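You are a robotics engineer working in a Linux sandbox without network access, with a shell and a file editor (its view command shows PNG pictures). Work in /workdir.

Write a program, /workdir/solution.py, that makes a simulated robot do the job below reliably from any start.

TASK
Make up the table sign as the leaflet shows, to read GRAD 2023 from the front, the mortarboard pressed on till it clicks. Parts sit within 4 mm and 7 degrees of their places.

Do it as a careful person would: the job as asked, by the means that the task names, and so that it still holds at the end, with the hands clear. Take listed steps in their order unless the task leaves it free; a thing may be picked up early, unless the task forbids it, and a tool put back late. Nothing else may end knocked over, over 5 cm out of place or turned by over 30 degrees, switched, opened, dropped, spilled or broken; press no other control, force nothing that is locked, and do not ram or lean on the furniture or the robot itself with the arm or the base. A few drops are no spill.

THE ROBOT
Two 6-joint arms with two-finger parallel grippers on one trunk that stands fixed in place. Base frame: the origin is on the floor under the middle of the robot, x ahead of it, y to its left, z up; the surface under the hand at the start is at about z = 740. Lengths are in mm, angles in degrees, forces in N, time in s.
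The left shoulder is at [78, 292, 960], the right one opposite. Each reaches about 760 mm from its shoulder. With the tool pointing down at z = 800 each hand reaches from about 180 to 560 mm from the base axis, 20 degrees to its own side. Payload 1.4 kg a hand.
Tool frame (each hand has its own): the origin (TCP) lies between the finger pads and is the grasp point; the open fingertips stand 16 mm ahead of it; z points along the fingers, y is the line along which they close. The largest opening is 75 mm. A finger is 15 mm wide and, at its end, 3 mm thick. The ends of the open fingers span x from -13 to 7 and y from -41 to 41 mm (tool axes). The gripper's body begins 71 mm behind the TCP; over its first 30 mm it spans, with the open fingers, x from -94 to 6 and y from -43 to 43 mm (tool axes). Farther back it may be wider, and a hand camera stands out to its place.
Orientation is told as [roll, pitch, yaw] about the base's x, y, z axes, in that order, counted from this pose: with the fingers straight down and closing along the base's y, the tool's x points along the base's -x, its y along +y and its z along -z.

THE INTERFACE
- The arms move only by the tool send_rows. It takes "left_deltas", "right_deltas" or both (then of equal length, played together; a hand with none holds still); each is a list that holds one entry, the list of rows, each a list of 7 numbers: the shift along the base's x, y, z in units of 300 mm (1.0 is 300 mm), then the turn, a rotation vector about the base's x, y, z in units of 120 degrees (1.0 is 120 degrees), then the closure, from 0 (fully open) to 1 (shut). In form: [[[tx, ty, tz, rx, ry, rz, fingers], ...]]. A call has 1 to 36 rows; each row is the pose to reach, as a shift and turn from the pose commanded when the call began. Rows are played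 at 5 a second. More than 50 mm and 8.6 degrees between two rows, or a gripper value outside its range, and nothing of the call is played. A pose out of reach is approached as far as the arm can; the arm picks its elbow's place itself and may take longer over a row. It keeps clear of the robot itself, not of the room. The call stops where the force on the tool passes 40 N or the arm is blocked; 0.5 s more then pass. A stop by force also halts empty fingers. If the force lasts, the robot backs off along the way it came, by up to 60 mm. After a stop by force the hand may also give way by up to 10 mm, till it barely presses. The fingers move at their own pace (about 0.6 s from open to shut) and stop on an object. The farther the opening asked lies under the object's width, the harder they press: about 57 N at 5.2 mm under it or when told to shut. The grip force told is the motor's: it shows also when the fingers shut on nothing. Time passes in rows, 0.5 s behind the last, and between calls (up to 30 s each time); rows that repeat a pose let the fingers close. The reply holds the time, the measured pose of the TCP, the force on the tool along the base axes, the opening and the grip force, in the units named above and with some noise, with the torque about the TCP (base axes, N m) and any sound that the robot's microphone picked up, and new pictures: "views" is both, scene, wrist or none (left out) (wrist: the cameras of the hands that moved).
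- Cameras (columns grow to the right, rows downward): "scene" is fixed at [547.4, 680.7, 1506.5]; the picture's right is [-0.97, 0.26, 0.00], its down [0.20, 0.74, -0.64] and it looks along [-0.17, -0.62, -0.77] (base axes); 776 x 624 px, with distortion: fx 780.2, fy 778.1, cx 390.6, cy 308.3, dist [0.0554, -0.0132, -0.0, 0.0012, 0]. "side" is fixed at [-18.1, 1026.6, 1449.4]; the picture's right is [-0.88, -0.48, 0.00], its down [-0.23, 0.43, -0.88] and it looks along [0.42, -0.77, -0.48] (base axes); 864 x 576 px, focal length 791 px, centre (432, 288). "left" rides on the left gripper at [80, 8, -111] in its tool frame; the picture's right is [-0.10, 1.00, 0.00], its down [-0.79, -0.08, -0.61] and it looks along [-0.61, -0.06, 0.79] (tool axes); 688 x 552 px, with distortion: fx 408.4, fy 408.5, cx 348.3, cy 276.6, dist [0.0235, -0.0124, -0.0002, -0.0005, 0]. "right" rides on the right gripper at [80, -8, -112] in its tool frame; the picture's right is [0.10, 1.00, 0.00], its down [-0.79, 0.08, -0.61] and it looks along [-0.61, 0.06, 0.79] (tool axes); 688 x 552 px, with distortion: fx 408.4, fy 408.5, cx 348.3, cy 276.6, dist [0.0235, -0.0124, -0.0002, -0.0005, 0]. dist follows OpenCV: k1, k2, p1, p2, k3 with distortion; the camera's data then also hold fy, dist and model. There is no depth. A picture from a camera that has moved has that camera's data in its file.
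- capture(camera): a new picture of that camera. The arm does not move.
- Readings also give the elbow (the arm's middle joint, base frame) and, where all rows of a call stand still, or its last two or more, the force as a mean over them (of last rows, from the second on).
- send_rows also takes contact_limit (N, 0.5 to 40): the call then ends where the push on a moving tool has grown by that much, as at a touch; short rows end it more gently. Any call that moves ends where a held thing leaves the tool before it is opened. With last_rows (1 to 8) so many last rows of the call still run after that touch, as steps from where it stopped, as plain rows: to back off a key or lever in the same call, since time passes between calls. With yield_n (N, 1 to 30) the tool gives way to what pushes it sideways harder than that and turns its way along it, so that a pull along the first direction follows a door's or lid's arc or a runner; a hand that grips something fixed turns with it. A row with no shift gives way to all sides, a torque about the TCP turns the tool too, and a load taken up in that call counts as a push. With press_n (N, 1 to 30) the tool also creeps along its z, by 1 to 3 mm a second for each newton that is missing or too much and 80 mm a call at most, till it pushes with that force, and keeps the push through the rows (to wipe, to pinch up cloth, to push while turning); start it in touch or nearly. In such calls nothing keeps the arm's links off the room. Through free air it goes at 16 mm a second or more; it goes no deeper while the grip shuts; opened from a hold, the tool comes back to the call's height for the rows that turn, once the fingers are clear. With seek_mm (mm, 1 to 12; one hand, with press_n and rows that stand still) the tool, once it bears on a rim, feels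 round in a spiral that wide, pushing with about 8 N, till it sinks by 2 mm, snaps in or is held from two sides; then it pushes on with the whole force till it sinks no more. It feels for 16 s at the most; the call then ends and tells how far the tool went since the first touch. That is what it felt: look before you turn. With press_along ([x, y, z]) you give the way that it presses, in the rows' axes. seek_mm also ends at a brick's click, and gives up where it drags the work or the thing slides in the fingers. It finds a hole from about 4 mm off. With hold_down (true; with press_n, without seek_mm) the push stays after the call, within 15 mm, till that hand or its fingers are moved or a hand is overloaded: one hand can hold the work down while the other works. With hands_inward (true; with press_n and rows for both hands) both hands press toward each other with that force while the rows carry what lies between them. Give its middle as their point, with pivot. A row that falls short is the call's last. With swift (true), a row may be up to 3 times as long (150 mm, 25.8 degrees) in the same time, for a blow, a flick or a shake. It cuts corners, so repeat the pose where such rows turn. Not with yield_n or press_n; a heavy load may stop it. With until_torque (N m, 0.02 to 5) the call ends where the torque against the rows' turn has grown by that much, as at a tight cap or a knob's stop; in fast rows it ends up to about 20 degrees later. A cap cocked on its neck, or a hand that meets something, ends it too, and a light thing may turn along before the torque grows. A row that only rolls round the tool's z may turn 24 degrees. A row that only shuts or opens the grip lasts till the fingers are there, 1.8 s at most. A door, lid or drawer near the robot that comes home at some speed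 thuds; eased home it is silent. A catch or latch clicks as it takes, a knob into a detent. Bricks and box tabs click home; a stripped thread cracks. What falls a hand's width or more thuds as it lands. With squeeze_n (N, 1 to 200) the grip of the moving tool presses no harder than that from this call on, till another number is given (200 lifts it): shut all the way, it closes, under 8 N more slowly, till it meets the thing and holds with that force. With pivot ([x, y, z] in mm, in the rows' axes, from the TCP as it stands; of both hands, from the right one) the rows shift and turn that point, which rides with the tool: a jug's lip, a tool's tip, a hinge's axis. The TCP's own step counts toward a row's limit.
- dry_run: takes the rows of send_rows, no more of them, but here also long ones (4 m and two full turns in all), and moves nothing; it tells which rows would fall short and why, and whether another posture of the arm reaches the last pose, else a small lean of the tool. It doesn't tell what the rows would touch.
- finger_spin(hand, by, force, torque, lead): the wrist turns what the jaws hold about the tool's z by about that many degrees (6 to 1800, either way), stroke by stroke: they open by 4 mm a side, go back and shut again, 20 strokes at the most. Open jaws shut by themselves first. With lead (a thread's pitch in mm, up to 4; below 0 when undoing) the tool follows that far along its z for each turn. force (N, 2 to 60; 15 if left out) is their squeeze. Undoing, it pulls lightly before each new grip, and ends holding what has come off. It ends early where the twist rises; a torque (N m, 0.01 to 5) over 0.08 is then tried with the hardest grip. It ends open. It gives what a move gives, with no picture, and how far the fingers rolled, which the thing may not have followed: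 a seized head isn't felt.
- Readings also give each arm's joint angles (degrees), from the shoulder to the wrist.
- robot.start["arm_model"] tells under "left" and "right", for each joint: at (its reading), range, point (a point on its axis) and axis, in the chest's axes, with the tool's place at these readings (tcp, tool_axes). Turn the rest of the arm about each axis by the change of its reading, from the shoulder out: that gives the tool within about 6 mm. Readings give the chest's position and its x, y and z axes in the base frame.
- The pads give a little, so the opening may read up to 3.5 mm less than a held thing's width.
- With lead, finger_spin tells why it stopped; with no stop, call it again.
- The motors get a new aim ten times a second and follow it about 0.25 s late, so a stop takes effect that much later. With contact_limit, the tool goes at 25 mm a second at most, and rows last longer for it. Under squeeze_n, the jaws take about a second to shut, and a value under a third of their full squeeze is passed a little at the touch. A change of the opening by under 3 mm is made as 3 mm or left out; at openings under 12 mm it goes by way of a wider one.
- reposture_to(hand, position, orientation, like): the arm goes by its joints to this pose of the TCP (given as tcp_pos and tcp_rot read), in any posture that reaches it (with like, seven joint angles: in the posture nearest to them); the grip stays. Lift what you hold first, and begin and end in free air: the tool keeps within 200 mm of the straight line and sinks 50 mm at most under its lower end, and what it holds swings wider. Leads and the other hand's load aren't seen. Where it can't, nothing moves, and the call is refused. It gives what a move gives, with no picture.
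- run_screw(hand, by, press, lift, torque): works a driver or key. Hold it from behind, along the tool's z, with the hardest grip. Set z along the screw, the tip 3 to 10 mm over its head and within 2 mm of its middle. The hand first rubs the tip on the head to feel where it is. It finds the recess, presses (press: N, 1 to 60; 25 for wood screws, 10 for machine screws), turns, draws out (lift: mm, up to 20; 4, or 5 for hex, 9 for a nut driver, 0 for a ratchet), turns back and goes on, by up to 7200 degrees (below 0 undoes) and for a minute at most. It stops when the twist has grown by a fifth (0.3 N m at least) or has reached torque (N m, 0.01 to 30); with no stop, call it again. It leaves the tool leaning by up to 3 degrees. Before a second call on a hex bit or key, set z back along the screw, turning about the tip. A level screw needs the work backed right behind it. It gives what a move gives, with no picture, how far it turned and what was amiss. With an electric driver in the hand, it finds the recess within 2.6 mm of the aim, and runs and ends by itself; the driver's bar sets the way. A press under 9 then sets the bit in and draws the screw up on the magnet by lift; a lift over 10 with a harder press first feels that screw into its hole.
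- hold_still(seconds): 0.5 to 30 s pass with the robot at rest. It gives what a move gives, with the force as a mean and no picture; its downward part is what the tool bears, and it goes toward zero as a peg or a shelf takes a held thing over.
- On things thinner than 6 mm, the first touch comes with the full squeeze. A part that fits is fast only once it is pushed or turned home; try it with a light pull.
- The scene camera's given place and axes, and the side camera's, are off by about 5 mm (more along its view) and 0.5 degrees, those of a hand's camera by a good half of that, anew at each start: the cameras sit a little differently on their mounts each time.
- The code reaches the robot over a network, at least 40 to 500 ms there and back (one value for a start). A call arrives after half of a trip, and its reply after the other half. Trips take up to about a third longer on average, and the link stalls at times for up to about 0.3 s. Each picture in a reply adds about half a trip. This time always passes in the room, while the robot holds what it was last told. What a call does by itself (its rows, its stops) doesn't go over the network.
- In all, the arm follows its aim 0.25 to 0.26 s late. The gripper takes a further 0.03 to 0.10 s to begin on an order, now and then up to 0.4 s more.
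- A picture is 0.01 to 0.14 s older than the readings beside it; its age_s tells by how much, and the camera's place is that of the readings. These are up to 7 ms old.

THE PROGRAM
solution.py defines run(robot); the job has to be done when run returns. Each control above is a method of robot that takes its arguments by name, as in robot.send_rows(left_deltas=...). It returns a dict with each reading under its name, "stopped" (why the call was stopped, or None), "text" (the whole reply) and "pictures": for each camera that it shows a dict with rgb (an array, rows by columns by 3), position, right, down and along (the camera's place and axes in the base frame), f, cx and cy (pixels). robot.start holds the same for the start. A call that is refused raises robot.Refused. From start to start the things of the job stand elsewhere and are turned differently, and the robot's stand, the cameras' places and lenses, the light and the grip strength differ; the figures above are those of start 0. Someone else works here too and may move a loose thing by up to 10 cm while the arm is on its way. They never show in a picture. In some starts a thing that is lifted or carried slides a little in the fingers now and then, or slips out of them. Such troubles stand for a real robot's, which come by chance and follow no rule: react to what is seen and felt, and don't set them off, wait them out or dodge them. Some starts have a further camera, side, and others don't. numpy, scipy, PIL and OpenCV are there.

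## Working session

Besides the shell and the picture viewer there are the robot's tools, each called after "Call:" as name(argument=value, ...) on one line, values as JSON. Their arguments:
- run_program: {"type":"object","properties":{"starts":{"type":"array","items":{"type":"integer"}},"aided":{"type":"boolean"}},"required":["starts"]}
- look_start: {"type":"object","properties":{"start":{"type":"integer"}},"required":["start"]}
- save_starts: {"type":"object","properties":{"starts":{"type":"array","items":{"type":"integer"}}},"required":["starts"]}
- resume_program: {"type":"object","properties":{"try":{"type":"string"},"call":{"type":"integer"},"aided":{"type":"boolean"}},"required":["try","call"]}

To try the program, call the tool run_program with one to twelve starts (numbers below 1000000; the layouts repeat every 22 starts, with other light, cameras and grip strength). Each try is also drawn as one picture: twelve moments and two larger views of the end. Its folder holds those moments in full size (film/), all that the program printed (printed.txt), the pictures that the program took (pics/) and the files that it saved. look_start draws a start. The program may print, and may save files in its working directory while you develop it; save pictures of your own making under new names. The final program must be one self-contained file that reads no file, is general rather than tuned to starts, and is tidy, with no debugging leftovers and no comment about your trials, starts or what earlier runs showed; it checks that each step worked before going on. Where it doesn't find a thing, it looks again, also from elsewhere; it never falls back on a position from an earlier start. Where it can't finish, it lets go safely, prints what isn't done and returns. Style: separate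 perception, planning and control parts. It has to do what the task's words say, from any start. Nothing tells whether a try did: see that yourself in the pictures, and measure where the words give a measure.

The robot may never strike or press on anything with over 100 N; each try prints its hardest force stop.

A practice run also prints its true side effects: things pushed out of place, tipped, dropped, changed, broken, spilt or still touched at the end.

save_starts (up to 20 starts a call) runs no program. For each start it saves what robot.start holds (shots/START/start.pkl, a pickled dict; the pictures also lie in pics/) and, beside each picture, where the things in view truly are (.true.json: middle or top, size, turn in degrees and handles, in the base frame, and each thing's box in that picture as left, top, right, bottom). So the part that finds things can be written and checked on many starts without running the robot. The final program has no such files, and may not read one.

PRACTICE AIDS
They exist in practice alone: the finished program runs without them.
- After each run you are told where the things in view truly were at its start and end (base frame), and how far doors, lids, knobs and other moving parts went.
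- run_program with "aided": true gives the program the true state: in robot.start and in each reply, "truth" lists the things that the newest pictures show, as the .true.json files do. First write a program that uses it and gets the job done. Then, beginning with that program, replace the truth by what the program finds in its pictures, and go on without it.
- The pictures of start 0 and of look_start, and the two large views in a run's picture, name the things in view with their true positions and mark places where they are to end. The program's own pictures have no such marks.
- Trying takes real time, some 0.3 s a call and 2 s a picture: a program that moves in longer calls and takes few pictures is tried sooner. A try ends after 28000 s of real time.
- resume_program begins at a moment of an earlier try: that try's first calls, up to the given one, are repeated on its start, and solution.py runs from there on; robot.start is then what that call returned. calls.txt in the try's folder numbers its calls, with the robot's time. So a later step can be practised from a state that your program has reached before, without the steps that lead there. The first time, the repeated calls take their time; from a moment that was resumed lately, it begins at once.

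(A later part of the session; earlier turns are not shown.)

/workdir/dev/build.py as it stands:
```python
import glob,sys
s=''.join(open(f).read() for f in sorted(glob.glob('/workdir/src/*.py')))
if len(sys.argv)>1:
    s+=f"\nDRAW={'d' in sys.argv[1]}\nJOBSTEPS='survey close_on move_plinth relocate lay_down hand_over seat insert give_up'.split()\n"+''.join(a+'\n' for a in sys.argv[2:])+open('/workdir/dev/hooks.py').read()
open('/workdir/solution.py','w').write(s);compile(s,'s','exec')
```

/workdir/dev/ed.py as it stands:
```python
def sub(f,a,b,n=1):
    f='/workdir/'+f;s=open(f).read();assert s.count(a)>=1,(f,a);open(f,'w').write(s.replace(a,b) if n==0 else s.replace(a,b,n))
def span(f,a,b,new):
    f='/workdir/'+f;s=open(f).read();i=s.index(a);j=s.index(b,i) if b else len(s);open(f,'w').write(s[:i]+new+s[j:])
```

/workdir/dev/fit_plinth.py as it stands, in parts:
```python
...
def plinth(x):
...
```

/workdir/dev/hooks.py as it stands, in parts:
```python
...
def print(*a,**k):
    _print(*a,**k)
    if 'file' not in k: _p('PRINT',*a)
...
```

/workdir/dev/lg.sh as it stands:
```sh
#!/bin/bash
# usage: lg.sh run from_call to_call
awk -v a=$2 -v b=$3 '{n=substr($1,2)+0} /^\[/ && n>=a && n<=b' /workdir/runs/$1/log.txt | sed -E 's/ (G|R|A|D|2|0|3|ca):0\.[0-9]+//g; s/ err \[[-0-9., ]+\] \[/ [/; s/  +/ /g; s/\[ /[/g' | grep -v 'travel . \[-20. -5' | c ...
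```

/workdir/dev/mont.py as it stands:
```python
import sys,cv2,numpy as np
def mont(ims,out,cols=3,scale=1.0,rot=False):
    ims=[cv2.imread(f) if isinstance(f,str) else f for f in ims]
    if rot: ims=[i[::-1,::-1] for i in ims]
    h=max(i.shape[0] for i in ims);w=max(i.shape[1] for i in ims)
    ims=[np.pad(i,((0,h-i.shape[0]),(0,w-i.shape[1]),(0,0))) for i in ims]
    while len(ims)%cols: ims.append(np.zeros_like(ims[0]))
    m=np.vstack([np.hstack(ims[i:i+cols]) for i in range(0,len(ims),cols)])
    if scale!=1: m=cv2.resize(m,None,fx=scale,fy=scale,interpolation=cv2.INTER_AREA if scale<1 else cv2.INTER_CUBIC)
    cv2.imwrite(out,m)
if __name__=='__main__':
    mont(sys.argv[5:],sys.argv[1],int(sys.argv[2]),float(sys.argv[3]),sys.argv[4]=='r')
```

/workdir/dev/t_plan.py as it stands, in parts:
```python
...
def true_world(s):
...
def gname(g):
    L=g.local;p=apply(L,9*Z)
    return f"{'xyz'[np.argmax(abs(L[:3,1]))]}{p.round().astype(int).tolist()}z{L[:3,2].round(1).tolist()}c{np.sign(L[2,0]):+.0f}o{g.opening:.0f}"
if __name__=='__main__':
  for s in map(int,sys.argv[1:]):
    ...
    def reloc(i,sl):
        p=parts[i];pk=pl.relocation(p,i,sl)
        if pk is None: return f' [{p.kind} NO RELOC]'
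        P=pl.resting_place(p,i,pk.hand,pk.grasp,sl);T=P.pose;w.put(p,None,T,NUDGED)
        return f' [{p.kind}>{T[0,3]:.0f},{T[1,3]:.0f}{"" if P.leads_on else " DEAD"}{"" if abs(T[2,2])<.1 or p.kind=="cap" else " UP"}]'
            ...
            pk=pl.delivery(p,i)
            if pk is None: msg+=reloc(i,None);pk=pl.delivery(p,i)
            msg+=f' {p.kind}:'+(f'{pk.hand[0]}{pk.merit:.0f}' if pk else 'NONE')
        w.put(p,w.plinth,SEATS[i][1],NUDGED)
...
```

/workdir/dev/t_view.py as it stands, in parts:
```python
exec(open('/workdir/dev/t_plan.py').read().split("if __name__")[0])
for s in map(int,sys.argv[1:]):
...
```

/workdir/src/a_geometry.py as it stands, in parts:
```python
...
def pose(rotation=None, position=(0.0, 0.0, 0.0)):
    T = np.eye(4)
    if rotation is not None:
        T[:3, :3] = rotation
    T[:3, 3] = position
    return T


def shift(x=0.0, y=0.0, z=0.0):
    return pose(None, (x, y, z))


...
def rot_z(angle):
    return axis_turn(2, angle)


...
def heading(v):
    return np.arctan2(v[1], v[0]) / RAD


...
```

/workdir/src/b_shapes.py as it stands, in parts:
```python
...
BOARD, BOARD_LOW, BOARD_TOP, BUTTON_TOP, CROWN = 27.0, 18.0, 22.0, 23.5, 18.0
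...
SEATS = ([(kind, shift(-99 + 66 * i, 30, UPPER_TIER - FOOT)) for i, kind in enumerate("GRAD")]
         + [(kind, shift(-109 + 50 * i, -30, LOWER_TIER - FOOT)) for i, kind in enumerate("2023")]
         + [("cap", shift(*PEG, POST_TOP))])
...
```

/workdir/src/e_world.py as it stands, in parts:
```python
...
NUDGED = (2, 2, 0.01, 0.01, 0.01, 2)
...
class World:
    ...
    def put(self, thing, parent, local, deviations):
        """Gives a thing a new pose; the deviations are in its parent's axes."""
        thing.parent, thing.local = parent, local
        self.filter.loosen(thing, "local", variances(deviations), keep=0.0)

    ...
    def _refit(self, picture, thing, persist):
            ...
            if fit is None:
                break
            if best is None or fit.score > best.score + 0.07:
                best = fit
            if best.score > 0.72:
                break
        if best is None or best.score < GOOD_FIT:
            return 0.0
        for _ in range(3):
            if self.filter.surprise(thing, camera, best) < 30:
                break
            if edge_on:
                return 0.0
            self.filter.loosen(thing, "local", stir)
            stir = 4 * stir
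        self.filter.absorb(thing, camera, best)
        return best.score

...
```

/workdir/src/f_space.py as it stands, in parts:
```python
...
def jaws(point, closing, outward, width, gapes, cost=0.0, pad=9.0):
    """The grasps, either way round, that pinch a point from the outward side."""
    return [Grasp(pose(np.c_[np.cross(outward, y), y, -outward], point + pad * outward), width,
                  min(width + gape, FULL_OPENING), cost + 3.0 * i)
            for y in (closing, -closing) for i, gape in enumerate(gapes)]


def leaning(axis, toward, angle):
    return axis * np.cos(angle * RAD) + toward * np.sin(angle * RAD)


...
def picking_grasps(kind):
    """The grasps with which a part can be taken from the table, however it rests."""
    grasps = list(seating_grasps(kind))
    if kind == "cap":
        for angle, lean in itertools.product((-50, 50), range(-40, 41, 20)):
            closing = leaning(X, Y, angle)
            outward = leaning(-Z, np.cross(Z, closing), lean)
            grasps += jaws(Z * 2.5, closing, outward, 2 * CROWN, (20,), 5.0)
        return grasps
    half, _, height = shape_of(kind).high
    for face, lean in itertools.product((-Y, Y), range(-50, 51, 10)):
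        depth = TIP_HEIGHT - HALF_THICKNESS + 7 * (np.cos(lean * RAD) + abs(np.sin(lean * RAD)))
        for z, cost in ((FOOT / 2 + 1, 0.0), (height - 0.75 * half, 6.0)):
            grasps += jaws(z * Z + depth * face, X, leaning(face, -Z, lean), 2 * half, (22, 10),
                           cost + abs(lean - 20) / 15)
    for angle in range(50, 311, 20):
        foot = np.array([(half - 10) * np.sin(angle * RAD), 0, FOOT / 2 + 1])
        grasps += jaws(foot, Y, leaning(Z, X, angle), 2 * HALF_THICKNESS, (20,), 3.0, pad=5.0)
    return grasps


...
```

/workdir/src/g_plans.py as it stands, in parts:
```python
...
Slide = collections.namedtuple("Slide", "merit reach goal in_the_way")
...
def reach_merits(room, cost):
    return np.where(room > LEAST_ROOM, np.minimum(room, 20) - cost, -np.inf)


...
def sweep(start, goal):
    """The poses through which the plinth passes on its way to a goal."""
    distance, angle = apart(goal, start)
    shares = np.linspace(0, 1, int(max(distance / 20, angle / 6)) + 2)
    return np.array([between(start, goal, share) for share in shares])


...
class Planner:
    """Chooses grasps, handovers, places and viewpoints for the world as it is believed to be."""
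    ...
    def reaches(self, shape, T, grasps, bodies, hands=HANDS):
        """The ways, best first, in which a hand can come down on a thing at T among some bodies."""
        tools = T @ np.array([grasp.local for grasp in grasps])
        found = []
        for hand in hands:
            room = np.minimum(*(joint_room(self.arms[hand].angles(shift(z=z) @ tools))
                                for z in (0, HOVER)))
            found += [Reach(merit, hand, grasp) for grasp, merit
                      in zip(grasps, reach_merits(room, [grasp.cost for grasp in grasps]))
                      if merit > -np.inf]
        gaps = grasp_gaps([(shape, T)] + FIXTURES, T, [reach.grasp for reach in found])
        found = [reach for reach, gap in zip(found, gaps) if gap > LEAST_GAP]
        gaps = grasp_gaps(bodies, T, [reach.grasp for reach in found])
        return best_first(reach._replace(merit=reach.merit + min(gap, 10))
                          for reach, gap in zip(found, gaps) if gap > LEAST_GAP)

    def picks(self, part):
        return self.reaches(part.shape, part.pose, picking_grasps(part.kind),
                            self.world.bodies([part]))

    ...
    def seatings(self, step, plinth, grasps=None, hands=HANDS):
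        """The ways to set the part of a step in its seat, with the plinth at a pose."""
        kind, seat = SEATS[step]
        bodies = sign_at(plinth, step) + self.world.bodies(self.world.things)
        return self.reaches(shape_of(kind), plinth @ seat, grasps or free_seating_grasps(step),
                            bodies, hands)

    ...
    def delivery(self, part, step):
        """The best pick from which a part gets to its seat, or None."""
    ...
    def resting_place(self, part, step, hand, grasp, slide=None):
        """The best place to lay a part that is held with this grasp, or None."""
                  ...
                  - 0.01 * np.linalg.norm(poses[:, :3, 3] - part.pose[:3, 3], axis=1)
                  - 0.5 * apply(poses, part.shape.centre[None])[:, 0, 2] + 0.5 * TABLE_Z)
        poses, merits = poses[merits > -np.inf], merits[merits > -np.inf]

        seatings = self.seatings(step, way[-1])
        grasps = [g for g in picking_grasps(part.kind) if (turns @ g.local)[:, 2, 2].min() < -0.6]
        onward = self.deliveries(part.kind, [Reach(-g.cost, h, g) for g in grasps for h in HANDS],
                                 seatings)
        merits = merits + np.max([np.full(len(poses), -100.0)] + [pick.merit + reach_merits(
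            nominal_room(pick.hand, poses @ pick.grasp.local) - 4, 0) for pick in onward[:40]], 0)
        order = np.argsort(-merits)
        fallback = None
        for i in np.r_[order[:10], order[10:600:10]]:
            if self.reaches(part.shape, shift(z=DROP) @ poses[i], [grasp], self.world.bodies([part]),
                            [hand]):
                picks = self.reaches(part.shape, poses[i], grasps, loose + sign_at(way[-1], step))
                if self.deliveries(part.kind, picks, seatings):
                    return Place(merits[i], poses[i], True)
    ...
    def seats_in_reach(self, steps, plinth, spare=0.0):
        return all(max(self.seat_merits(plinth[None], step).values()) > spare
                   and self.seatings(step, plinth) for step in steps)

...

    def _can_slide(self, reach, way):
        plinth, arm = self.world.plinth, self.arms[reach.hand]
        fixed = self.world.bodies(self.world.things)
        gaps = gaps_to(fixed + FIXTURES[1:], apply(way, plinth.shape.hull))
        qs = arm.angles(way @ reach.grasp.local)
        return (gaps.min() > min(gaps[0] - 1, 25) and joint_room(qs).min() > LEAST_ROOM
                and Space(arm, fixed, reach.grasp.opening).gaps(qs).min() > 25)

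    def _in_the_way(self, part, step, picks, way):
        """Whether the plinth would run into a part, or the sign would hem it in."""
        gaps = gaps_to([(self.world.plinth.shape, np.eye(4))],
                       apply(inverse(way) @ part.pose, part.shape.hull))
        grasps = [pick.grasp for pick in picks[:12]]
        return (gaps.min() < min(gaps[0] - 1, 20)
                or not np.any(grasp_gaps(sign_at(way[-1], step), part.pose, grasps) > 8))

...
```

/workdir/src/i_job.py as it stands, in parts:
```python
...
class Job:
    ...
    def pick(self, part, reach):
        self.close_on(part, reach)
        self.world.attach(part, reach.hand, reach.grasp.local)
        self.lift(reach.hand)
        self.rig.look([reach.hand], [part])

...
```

```bash
cd /workdir; cat > /tmp/e.py <<'E'
exec(open('/workdir/dev/ed.py').read())
sub('src/f_space.py',"""            grasps += jaws(Z * 2.5, closing, outward, 2 * CROWN, (20,), 5.0)
        return grasps
""","""            grasps += jaws(Z * 2.5, closing, outward, 2 * CROWN, (20,), 5.0)
        for side, lean in itertools.product((-X, X), range(0, 51, 10)):
            beside_tassel = Z * (BOARD_LOW + BOARD_TOP) / 2 + 14 * side
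            grasps += jaws(beside_tassel, Y, leaning(Z, side, lean), 2 * BOARD, (21,), 8.0, pad=5.0)
        return grasps
""")
sub('src/f_space.py',"itertools.product((-Y, Y), range(-50, 51, 10)):","itertools.product((-Y, Y), (*range(-50, 41, 10), 45, 50)):")
span('src/g_plans.py',"        found = []\n        for i in np.argsort(-merits)[:min(np.sum(merits > -50), 150)]","    def _can_slide","""        bother = {step: 4 if self.picks(parts[step]) else 40 for step in picks}
        best = Slide(-np.inf, None, None, None)
        for i in np.argsort(-merits)[:min(np.sum(merits > -50), 150)]:
            way, reach = sweep(now, goals[i]), reaches[holds[:, i].argmax()]
            if merits[i] > best.merit and self._can_slide(reach, way):
                in_the_way = [step for step in picks
                              if self._in_the_way(parts[step], step, picks[step], way)]
                merit = merits[i] - sum(bother[step] for step in in_the_way)
                if merit > best.merit and self.seats_in_reach(parts, goals[i], 3):
                    best = Slide(merit, reach, goals[i], in_the_way)
        return best if best.reach else None

""")
E
python3 /tmp/e.py; (python3 dev/t_plan.py 3 11 16 > /tmp/p0.txt 2>&1 &); python3 dev/t_plan.py 12 17 8 > /tmp/p1.txt 2>&1; sleep 5; cat /tmp/p0.txt /tmp/p1.txt
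```

```text
3 [ 525. -116.] -172 -> [350. -20.] 128 r  [2>409,95] G:r100 R:r98 A:r104 D:l105 2:r86 0:l108 2:l107 3:r94 [cap>460,90] cap:l61 13.6s
11 [574.  11.] -104 -> [370.  20.] -84 r  [2>299,209] [cap>250,-150] G:r112 R:l105 A:r108 D:l109 2:r105 0:l107 2:l108 3:r104 cap:l52 14.2s
16 [507. -79.] 93 -> [330. -60.] 113 r  [cap>250,-240] G:r97 R:l117 A:r104 D:l99 2:r82 0:l109 2:l106 3:r95 cap:r53 13.8s
12 [511.   3.] 0 -> [350.   0.] 40 l  [2>280,118] G:r110 R:l107 A:r107 D:l101 2:r107 0:l96 2:l103 3:r107 [cap>610,-120 DEAD] cap:NONE 18.0s
17 [515.  66.] -179 -> [370. 100.] 161 l  G:r101 R:l100 A:r106 D:l80 2:r100 [0>432,-74] 0:r104 [2>432,-74] 2:r103 3:r103 cap:r52 17.3s
8 [647. -50.] -82 -> [350. 100.] -42 rB  [R>280,-16] [2>389,269] G:r113 R:r113 A:r112 [D>280,-16] D:r109 2:r107 0:l107 2:l106 3:r107 cap:r52 10.6s
```

```bash
cd /workdir; cat > /tmp/t.py <<'E'
exec(open('/workdir/dev/t_plan.py').read().split("if __name__")[0])
w=true_world(12);pl=Planner(w)
w.put(w.plinth,None,shift(350,0,740)@rot_z(40),NUDGED)
for i in range(8): w.put(w.parts[i],w.plinth,SEATS[i][1],NUDGED)
p=w.parts[8]
print([(r.hand[0],gname(r.grasp),round(r.merit)) for r in pl.picks(p)])
print([(r.hand[0],gname(r.grasp),round(r.merit)) for r in pl.seatings(8,w.plinth.pose)])
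for r in pl.picks(p):
    P=pl.resting_place(p,8,r.hand,r.grasp);print(P and (P.merit,P.leads_on,P.pose[:3,3],heading(P.pose[:,0])))
E
python3 /tmp/t.py
```

```text
[('r', 'y[11, 0, 17]z[-0.6, -0.0, -0.8]c-1o75', 22), ('r', 'y[11, 0, 17]z[-0.8, -0.0, -0.6]c-1o75', 22), ('r', 'y[12, 0, 17]z[-0.5, -0.0, -0.9]c-1o75', 22)]
[('l', 'x[0, -1, 16]z[-0.0, -0.2, -1.0]c-1o64', 22), ('l', 'x[0, -1, 16]z[-0.0, -0.3, -0.9]c-1o64', 19)]
(np.float64(-78.04652209064517), False, array([ 610., -150.,  740.]), np.float64(180.0))
(np.float64(-78.02077260411596), False, array([ 610., -120.,  740.]), np.float64(180.0))
(np.float64(-78.43532347253927), False, array([580., -90., 740.]), np.float64(-140.0))
```

```bash
cd /workdir; cat > /tmp/e.py <<'E'
exec(open('/workdir/dev/ed.py').read())
sub('src/g_plans.py',"""        merits = merits + np.max([np.full(len(poses), -100.0)] + [pick.merit + reach_merits(
""","""        stopover = -100 - 0.1 * np.linalg.norm(poses[:, :2, 3] - (350, 0), axis=1)
        merits = merits + np.max([stopover] + [pick.merit + reach_merits(
""")
sub('dev/t_plan.py',"""            if pk is None: msg+=reloc(i,None);pk=pl.delivery(p,i)
""","""            for _ in range(3):
                if pk is None: msg+=reloc(i,None);pk=pl.delivery(p,i)
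""")
E
python3 /tmp/e.py; python3 dev/t_plan.py 12; python3 dev/build.py d
```

```text
12 [511.   3.] 0 -> [350.   0.] 40 l  [2>280,118] G:r110 R:l107 A:r107 D:l101 2:r107 0:l96 2:l103 3:r107 [cap>430,-120 DEAD] [cap>250,120] cap:l58 23.2s
```

Call:
run_program(starts=[4])

```text
start 4: the program ran to its end; ended at 1002 s after 620 calls; force stops 0; side effects: none; picture: runs/013_start4/film.png
truly, at the start (base frame, mm): sign plinth middle [372.0, -19.0, 779.0], turned -152.0 degrees; g-shaped letter middle [577.0, -365.0, 748.0], turned -94.0 degrees; r-shaped letter middle [626.0, 142.0, 748.0], turned -81.0 degrees; a-shaped letter middle [568.0, -265.0, 748.0], turned -89.0 degrees; d-shaped letter middle [621.0, 262.0, 748.0], turned -105.0 degrees; two-shaped numeral middle [546.0, -187.0, 748.0], turned -83.0 degrees; zero-shaped numeral middle [512.0, 269.0, 748.0], turned -111.0 degrees; two-shaped numeral middle [413.0, 164.0, 748.0], turned -89.0 degrees; three-shaped numeral middle [452.0, -252.0, 748.0], turned -102.0 degrees; mortarboard middle [329.0, -245.0, 751.0], turned -15.0 degrees
truly, at the end (base frame, mm): sign plinth middle [367.0, 2.0, 779.0], turned -166.0 degrees; g-shaped letter middle [471.0, -3.0, 846.0], turned -167.0 degrees; r-shaped letter middle [406.0, -19.0, 846.0], turned -166.0 degrees; a-shaped letter middle [342.0, -35.0, 846.0], turned -166.0 degrees; d-shaped letter middle [278.0, -50.0, 846.0], turned -166.0 degrees; two-shaped numeral middle [466.0, 57.0, 781.0], turned -166.0 degrees; zero-shaped numeral middle [418.0, 46.0, 781.0], turned -166.0 degrees; two-shaped numeral middle [369.0, 34.0, 781.0], turned -166.0 degrees; three-shaped numeral middle [320.0, 22.0, 781.0], turned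 -166.0 degrees; mortarboard middle [257.0, 15.0, 791.0], turned -166.0 degrees
Trouble: the D didn't go into its seat
Trouble: the 0 didn't go into its seat
The sign is made up.
calls 620 pics 261 clock 1001 cpu 114
```

View /workdir/runs/013_start4/film.png

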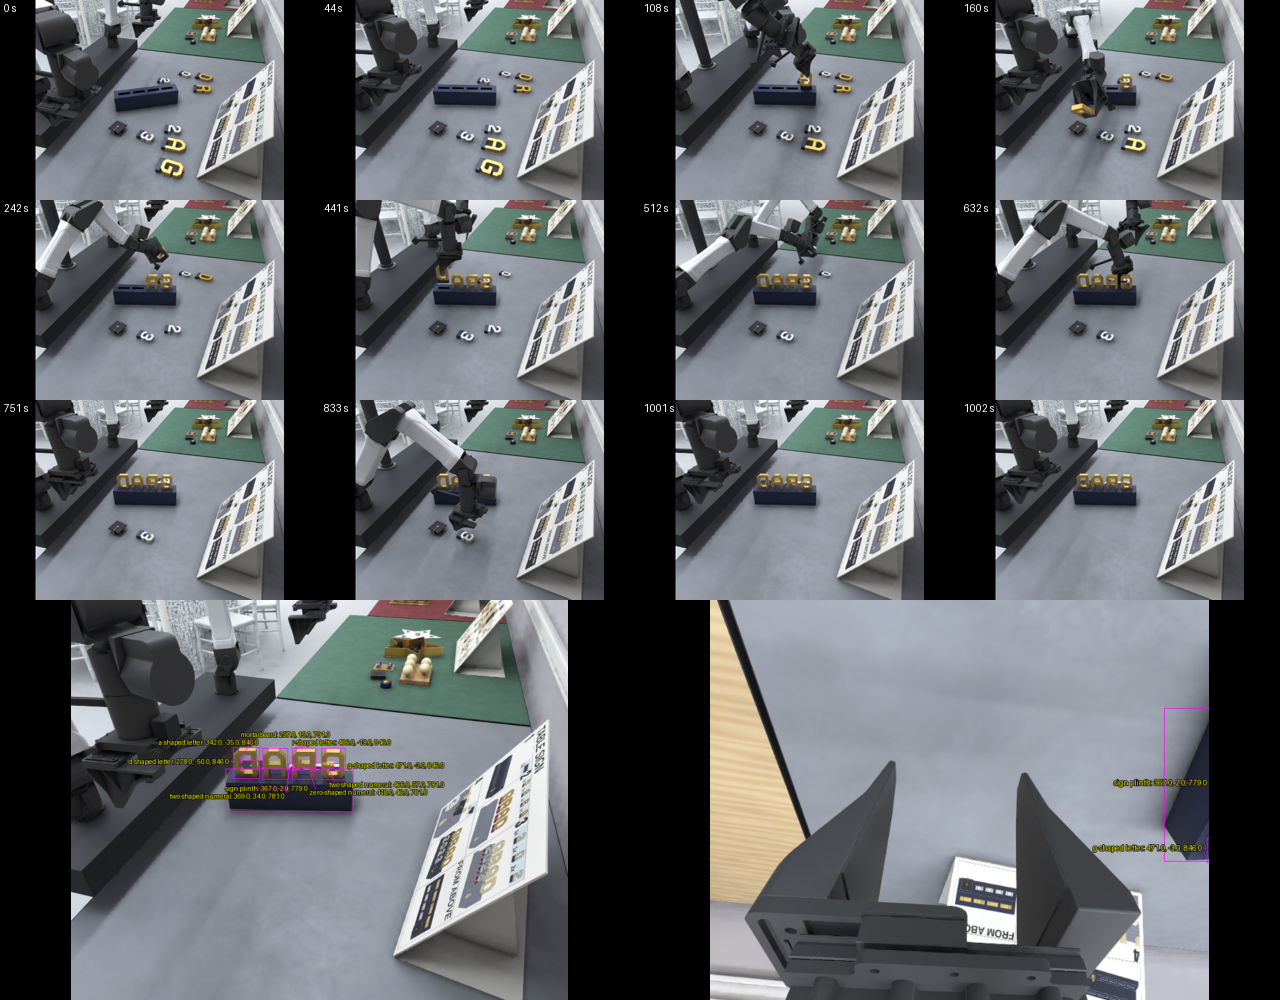

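```bash
cd /workdir; grep -nE 'SEAT|INSERT|PRINT|SLIDE|MOVE_PL|!!|press' runs/013_start4/log.txt | cut -c1-160
```

```text
12:[8 13] MOVE_PLINTH 
13:[8 13] SLIDE goal [370.   0.]@-172 clear [] left y[0, 30, 64]z[-0.26, -0.0, -0.97]c-1o75 m30
58:[49 83] SEAT G 0
63:[53 100] INSERT G 0  
73:[62 111] INSERT G 0  
117:[103 174] SEAT R 1
122:[107 191] INSERT R 1  
170:[152 258] SEAT A 2
175:[156 279] INSERT A 2  
223:[202 349] SEAT D 3
228:[206 367] INSERT D 3  
236:[213 375] INSERT D 3  
244:[220 383] INSERT D 3  
253:[228 393] INSERT D 3  
264:[238 405] INSERT D 3  
276:[249 419] INSERT D 3  
285:[257 429] PRINT Trouble: the D didn't go into its seat
286:[257 429] SEAT D 3
291:[261 441] INSERT D 3  
299:[268 449] INSERT D 3  
305:[273 454] INSERT D 3  
351:[316 522] SEAT 2 4
355:[319 535] INSERT 2 4  
404:[366 601] SEAT 0 5
409:[370 614] INSERT 0 5  
419:[379 625] INSERT 0 5  
427:[386 633] INSERT 0 5  
435:[393 642] INSERT 0 5  
444:[401 651] INSERT 0 5  
454:[410 662] INSERT 0 5  
466:[421 677] PRINT Trouble: the 0 didn't go into its seat
467:[421 677] SEAT 0 5
472:[425 686] INSERT 0 5  
485:[437 701] INSERT 0 5  
495:[446 712] INSERT 0 5  
502:[452 719] INSERT 0 5  
511:[460 728] INSERT 0 5  
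553:[500 790] SEAT 2 6
558:[504 803] INSERT 2 6  
601:[544 868] SEAT 3 7
606:[549 888] INSERT 3 7  
659:[597 958] SEAT cap 8
663:[600 972] INSERT cap 8  
671:[610 987]    press r (array([ 2.8, -0.1, 25. ]), (10, 15, 20, 25, 30, 35)) {} moved [-0.4 -0.3 -1.8 -0.1  0.1  0.1] F [-0.6 -1.2  2.9]
682:[620 1001] PRINT The sign is made up.
```

```bash
cd /workdir; dev/lg.sh 013_start4 180 282 200
```

```text
[180 315] pic 81 left D*:0.88 D[614.7 259.8 747.9]@-105 0.1s
[181 318] glide l 36.8 err [2.9 -0.1 1.8 0. -0.7 0.2] F [0.3 1.1 1.2] w 73.6
[182 318] pic 82 left D*:0.80 D[614.7 259.8 747.9]@-105 0.1s
[183 319] glide l 3.1 err [-4.6 -0.8 -3.4 -0.1 1. -0.1] F [-2.6 0.9 1.4] w 73.6
[184 321] glide l 5.7 err [-0.4 -0.4 -2. 0. 0.1 -0. ] F [1.3 -0.5 -0.7] w 73.6
[185 322] glide l 18.0 err [0.5 -0.5 1.9 0. -0.2 -0.1] F [-0.7 -0.4 0.2] w 73.6
[186 324] glide l 2.0 err [-0. -0.4 0.2 0. -0.1 -0.1] F [-0.9 0. 0.6] w 73.6
[187 326] grip l 52.0 51.1 True moved [-0.3 -0.1 -1. -0.1 0. -0.1]
[188 328] glide l 55.0 err [-2. 0.1 -3.9 0. 0.6 0.1] F [-1.1 -0.5 -1.7] w 51.1
[189 328] pic 83 left D*:0.80 Dheld[-1. -0.2 -0.6 -0.1 0.3 -0.4] 0.1s
[189 328] HAND_OVER D y[0, 0, 69]z[-0.0, -0.0, -1.0]c+0o30 m56
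[190 336] travel l [52. 52. 85. -37. 60. -33.] [414.4 -261.7 899. ]
[191 336] pic 84 left D*:0.88 Dheld[-1. -0.2 -0.7 -0.3 0.2 -0.3] 0.1s
[192 338] travel r [-25. 7. 101. 61. 47. -34.] [372.3 -339. 986.5]
[193 338] pic 85 right D*:0.83 Dheld[-1. -0.2 -0.8 -0.3 -0. -0.3] 0.2s
[194 338] pic 86 left D*:0.89 Dheld[-1. -0.2 -0.8 -0.3 0.2 -0.3] 0.1s
[195 341] glide r 21.7 err [0.4 -1.4 -0.4 -0. 0.1 -0.3] F [-1. -0.1 1.8] w 29.7
[196 341] pic 87 right D*:0.83 pl:0.95 Dheld[-1. -0.2 -0.7 -0.3 0.4 -0.3] 0.2s
[197 343] glide r 28.1 err [-0.2 -0.5 0.7 0.1 -0.4 -0. ] F [-0.3 0. 0.9] w 29.7
[198 345] grip r 16.0 15.3 True moved [0.1 0.4 -0.7 -0.1 0.2 0.1]
[200 349] glide l 50.0 err [-3. -2.1 -0.1 0. 0. -0.2] F [1.3 -2.3 -1. ] w 74.1
[201 349] pic 88 left D*:0.86 Dheld[-0.1 -0. -0.1 0.1 -0.4 0.2] 0.1s
[202 349] pic 89 right D*:0.79 pl:0.95 Dheld[0.2 -0.4 -0.1 0.1 -0.1 0.7] 0.2s
[202 349] SEAT D 3
[204 363] travel r [46. 20. 92. 64. 88. 31.] [271.6 -53. 925.4]
[205 363] pic 90 right pl*:0.81 D*:0.75 Dseat[-1. 1.4 44.7 0.4 0.1 0.1] 0.3s
[206 367] travel l [28. -10. 111. 62. 44. -30.] [231.6 90. 1021.3]
[206 367] INSERT D 3 
[207 367] pic 91 left pl*:0.85 D*:0.82 Dseat[-1.4 1.3 44.3 0.4 0.5 0.1] 0.2s
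[208 367] pic 92 right pl*:0.79 D*:0.79 Dseat[-1.4 1.4 44.4 0.5 0.3 0. ] 0.2s
[209 370] glide r 23.4 err [0.7 0.2 1.7 -0.1 -0.2 0.1] F [-0.7 0.7 0.8] w 15.3
[210 370] pic 93 right pl*:0.80 D*:0.82 Dseat[-1. 0.7 22.5 0.3 0.1 -0. ] 0.2s
[211 372] glide r 4.1 err [-0.4 0. -1.6 -0. 0.1 -0.1] F [0.9 0.4 1.2] w 15.3
[212 374] glide r 11.0 err [-0.1 -0.8 6.5 -0.2 -0. 0.2] F [-0.7 -0.1 5.3] w 15.3
[213 375] glide r 10.5 err [-0.6 -0.8 -3.1 -0.4 0.3 -0. ] F [0.5 0.5 -0.2] w 15.3
[213 375] INSERT D 3 
[214 375] pic 94 left pl*:0.93 D*:0.82 Dseat[0.4 0.8 19.4 0.3 0.1 0.1] 0.2s
[215 375] pic 95 right pl*:0.82 D*:0.82 Dseat[0.5 0.8 19.6 0.3 -0.1 0. ] 0.3s
[216 375] pic 96 right pl*:0.81 D*:0.81 Dseat[0.5 0.8 19.6 0.3 -0.2 -0. ] 0.3s
[217 378] glide r 1.2 err [0.4 0.3 1.8 0.2 -0.3 0. ] F [1.3 1.9 -0.3] w 15.3
[218 380] glide r 1.8 err [-0.7 -0.2 0.7 0.2 0.1 -0. ] F [-1.5 -0.9 0.5] w 15.3
[219 382] glide r 13.2 err [0.6 -0.3 5.7 -0.1 -0. -0.2] F [-1.2 -1. 3.7] w 15.3
[220 383] glide r 11.3 err [0.3 -0.2 -2.4 -0.4 0.3 -0.2] F [0.2 0.8 -0.3] w 15.3
[220 383] INSERT D 3 
[221 383] pic 97 left pl*:0.90 D*:0.82 Dseat[0. 0.6 20.2 0.3 -0.1 -0.1] 0.2s
[222 383] pic 98 right pl*:0.82 D*:0.83 Dseat[0.2 0.7 20.4 0.3 -0.3 -0.2] 0.2s
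[223 383] pic 99 right pl*:0.82 D*:0.82 Dseat[0.1 0.6 20.4 0.3 -0.4 -0.2] 0.2s
[224 386] glide r 2.2 err [0.2 1. 2.5 0.2 -0.1 0.3] F [2.2 2. -1.2] w 15.3
[225 388] glide r 2.7 err [0.2 1.1 -0.6 0.3 -0.2 0.1] F [0.2 1. 1. ] w 15.3
[226 389] glide r 1.3 err [-0.1 -0.1 -0.4 0.1 -0. 0. ] F [-1.8 -2.8 0.6] w 15.3
[227 391] glide r 12.1 err [0.2 0.4 5.8 0.3 -0.1 -0.2] F [0.2 1.3 4. ] w 15.3
[228 393] glide r 11.3 err [1.4 -1.1 -1.5 -0.3 0. -0.2] F [0. -1.1 0.4] w 15.3
[228 393] INSERT D 3 
[229 393] pic 100 left pl*:0.90 D*:0.82 Dseat[-0.9 1.7 21.1 0.3 0.1 -0.1] 0.2s
[230 393] pic 101 right pl*:0.82 D*:0.82 Dseat[-0.8 1.8 21.1 0.2 -0.1 -0.2] 0.3s
[231 393] pic 102 right pl*:0.82 D*:0.83 Dseat[-0.8 1.8 21.1 0.2 -0.2 -0.2] 0.3s
[232 396] glide r 4.0 err [1.5 0.6 1.4 0.2 -0.1 -0. ] F [-1.6 0.1 0.6] w 15.3
[233 397] glide r 2.1 err [-0.6 -1. -1.3 -0.2 0.1 0.1] F [-0.1 -1. 0.5] w 15.3
[234 399] glide r 1.8 err [-1.4 -0.3 -0.8 -0.3 0.2 0.2] F [-1.1 -1. 0.6] w 15.3
[235 400] glide r 1.6 err [0.3 1.9 0.6 0.2 -0.2 0.1] F [-0.4 -0.5 0.5] w 15.3
[236 402] glide r 2.1 err [-0.9 0.3 -0.3 -0.1 0.1 0.1] F [1.4 2.3 -0.4] w 15.3
[237 404] glide r 12.2 err [0.8 0.7 7.9 0.4 0.1 -0. ] F [1.2 1.3 5.8] w 15.3
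[238 405] glide r 9.3 err [-0.7 -2.2 -2.8 -0.6 0.3 0.1] F [0.1 0.1 -0.7] w 15.3
[238 405] INSERT D 3 
[239 405] pic 103 left pl*:0.91 D*:0.80 Dseat[1.2 2.6 20. 0.5 -0.2 0.2] 0.2s
[240 405] pic 104 right pl*:0.82 D*:0.81 Dseat[1.3 2.5 20.1 0.4 -0.4 -0.1] 0.3s
[241 408] glide r 2.3 err [2.1 1. 1.7 0.3 -0.3 -0.2] F [0.7 -0.8 -0.1] w 15.3
[242 409] glide r 2.8 err [1.3 0.8 0.7 0.4 -0.2 0.1] F [-0.3 0.2 0.7] w 15.3
[243 409] pic 105 right pl*:0.82 D*:0.83 Dseat[-2. -0.6 22.3 -0.2 0.3 0.2] 0.2s
[244 411] glide r 4.9 err [1.1 0.3 1.1 0.1 -0.1 0. ] F [1. 0.9 -0.5] w 15.3
[245 413] glide r 1.6 err [0.1 1. 0.6 0.1 -0.1 0.2] F [1.6 1. -1. ] w 15.3
[246 414] glide r 1.2 err [-0.8 0.2 -2.3 0. -0. 0. ] F [2.1 1.7 -0.4] w 15.3
[247 416] glide r 2.4 err [-0.4 0.2 0.3 -0. 0.1 0.1] F [0.4 -0.7 0. ] w 15.3
[248 418] glide r 12.8 err [0.8 1.4 8.4 0.6 -0.3 -0. ] F [0.5 1.2 5.9] w 15.3
[249 419] glide r 8.7 err [0. -1.1 -4.6 -0.6 0.5 -0.1] F [-1.2 -0.3 0.2] w 15.3
[249 419] INSERT D 3 
[250 419] pic 106 left pl*:0.89 D*:0.80 Dseat[0.8 1.3 17.7 0.4 -0.3 0.1] 0.2s
[251 419] pic 107 right pl*:0.83 D*:0.83 Dseat[0.9 1.2 17.9 0.5 -0.5 0.1] 0.3s
[252 422] glide r 3.2 err [0.8 0.9 -1.4 -0. 0. -0. ] F [1.4 2.2 0.6] w 15.3
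[253 422] pic 108 right pl*:0.83 D*:0.86 Dseat[-0.9 -0.4 19.7 0. -0.1 -0.1] 0.2s
[254 424] glide r 1.4 err [-0.4 0.2 1.1 -0. 0. 0. ] F [0.4 1. -0.1] w 15.3
[255 426] glide r 13.6 err [-1.2 -0.9 5.9 0.1 0.1 -0.1] F [-0.1 1.8 4.1] w 15.3
[256 427] glide r 11.1 err [-0.1 -1.6 -2. -0.4 0.3 -0.2] F [0.5 0. 0.2] w 15.3
[257 429] glide r 55.0 err [-0.2 0.2 0.2 0.2 -0.1 0.1] F [-0.1 0.5 -1.4] w 15.3
[257 429] PRINT Trouble: the D didn't go into its seat
[257 429] SEAT D 3
[259 436] travel r [46. 20. 93. 64. 88. 31.] [272.4 -52.9 927.5]
[260 436] pic 109 right pl*:0.81 D*:0.84 Dseat[-1.6 1.3 47.1 0.1 0.5 0.2] 0.3s
[261 441] travel l [19. -13. 116. 47. 48. -27.] [293.9 116.1 1012.9]
[261 441] INSERT D 3 
[262 441] pic 110 left pl*:0.85 D*:0.81 Dseat[-1.9 1.3 46.1 0.2 0.7 0.2] 0.2s
[263 441] pic 111 right pl*:0.79 D*:0.82 Dseat[-1.8 1.2 46.3 0.1 0.6 0.3] 0.3s
[264 444] glide r 25.3 err [0.3 0.3 0.2 0.1 -0.1 0. ] F [0.6 -0.1 1.2] w 15.3
[265 444] pic 112 right pl*:0.82 D*:0.83 Dseat[-0.6 0.3 21.2 0.1 0.1 -0.1] 0.3s
[266 446] glide r 2.7 err [0.6 -0. -1.1 -0.2 -0. 0.1] F [1.2 -0.1 0. ] w 15.3
[267 447] glide r 11.5 err [0.1 -0.2 6.3 -0.2 -0. 0. ] F [2.1 0.4 4.9] w 15.3
[268 449] glide r 10.7 err [-0.8 0. -2.9 -0.2 0.4 -0.1] F [-0.1 0.3 -1.8] w 15.3
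[268 449] INSERT D 3 
[269 449] pic 113 left pl*:0.90 D*:0.80 Dseat[0.4 -0.1 19.2 0.2 -0.2 0. ] 0.2s
[270 449] pic 114 right pl*:0.81 D*:0.83 Dseat[0.4 -0.2 19.3 0.1 -0.3 -0.1] 0.3s
[271 449] pic 115 right pl*:0.82 D*:0.85 Dseat[0.4 -0.2 19.3 0.1 -0.3 -0.1] 0.2s
[272 453] glide r 13.3 err [0.9 -0. 6.1 -0.2 -0. 0.1] F [1.2 0.7 4.7] w 15.3
[273 454] glide r 10.9 err [-0.4 -0.8 -1.4 -0.4 0.3 0. ] F [0.3 -0.4 -1.8] w 15.3
[273 454] INSERT D 3 
[274 454] pic 116 left pl*:0.87 D*:0.78 Dseat[0.8 1.3 21.3 0.4 -0.2 0.1] 0.3s
[275 454] pic 117 right pl*:0.82 D*:0.80 Dseat[0.9 1.1 21.4 0.4 -0.3 0.1] 0.3s
[276 454] pic 118 right pl*:0.82 D*:0.81 Dseat[0.9 1.1 21.5 0.4 -0.4 0.1] 0.2s
[277 457] glide r 3.1 err [0.5 1.2 1.6 -0. -0. 0.2] F [1.9 1.2 -0.6] w 15.3
[278 459] glide r 2.1 err [0. 1.1 1.6 0.4 -0.2 -0.1] F [1.8 2.1 0.2] w 15.3
[279 460] glide r 1.9 err [0.3 -1. 1.1 0. -0.1 -0.1] F [-0.8 -1.1 -0.9] w 15.3
[280 462] glide r 1.5 err [0.8 -0.3 -0. 0. 0. -0.1] F [-1.3 -2.1 -0.3] w 15.3
[281 464] glide r 12.5 err [0.1 0.3 2.7 0.3 0.1 -0.2] F [0.8 -0.6 1.5] w 15.3
[282 466] glide r 9.7 err [0.3 -0.6 0.3 0.1 0.2 -0.2] F [0.5 -0.2 2.3] w 15.3
```

```bash
cd /workdir; python3 dev/mont.py dev/m.png 2 1 n runs/013_start4/o094_left.jpg runs/013_start4/o096_right.jpg; ls runs/013_start4/pics | sed -n '95,100p'
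```

```text
125_left.json
125_left.png
126_right.json
126_right.png
130_right.json
130_right.png
```

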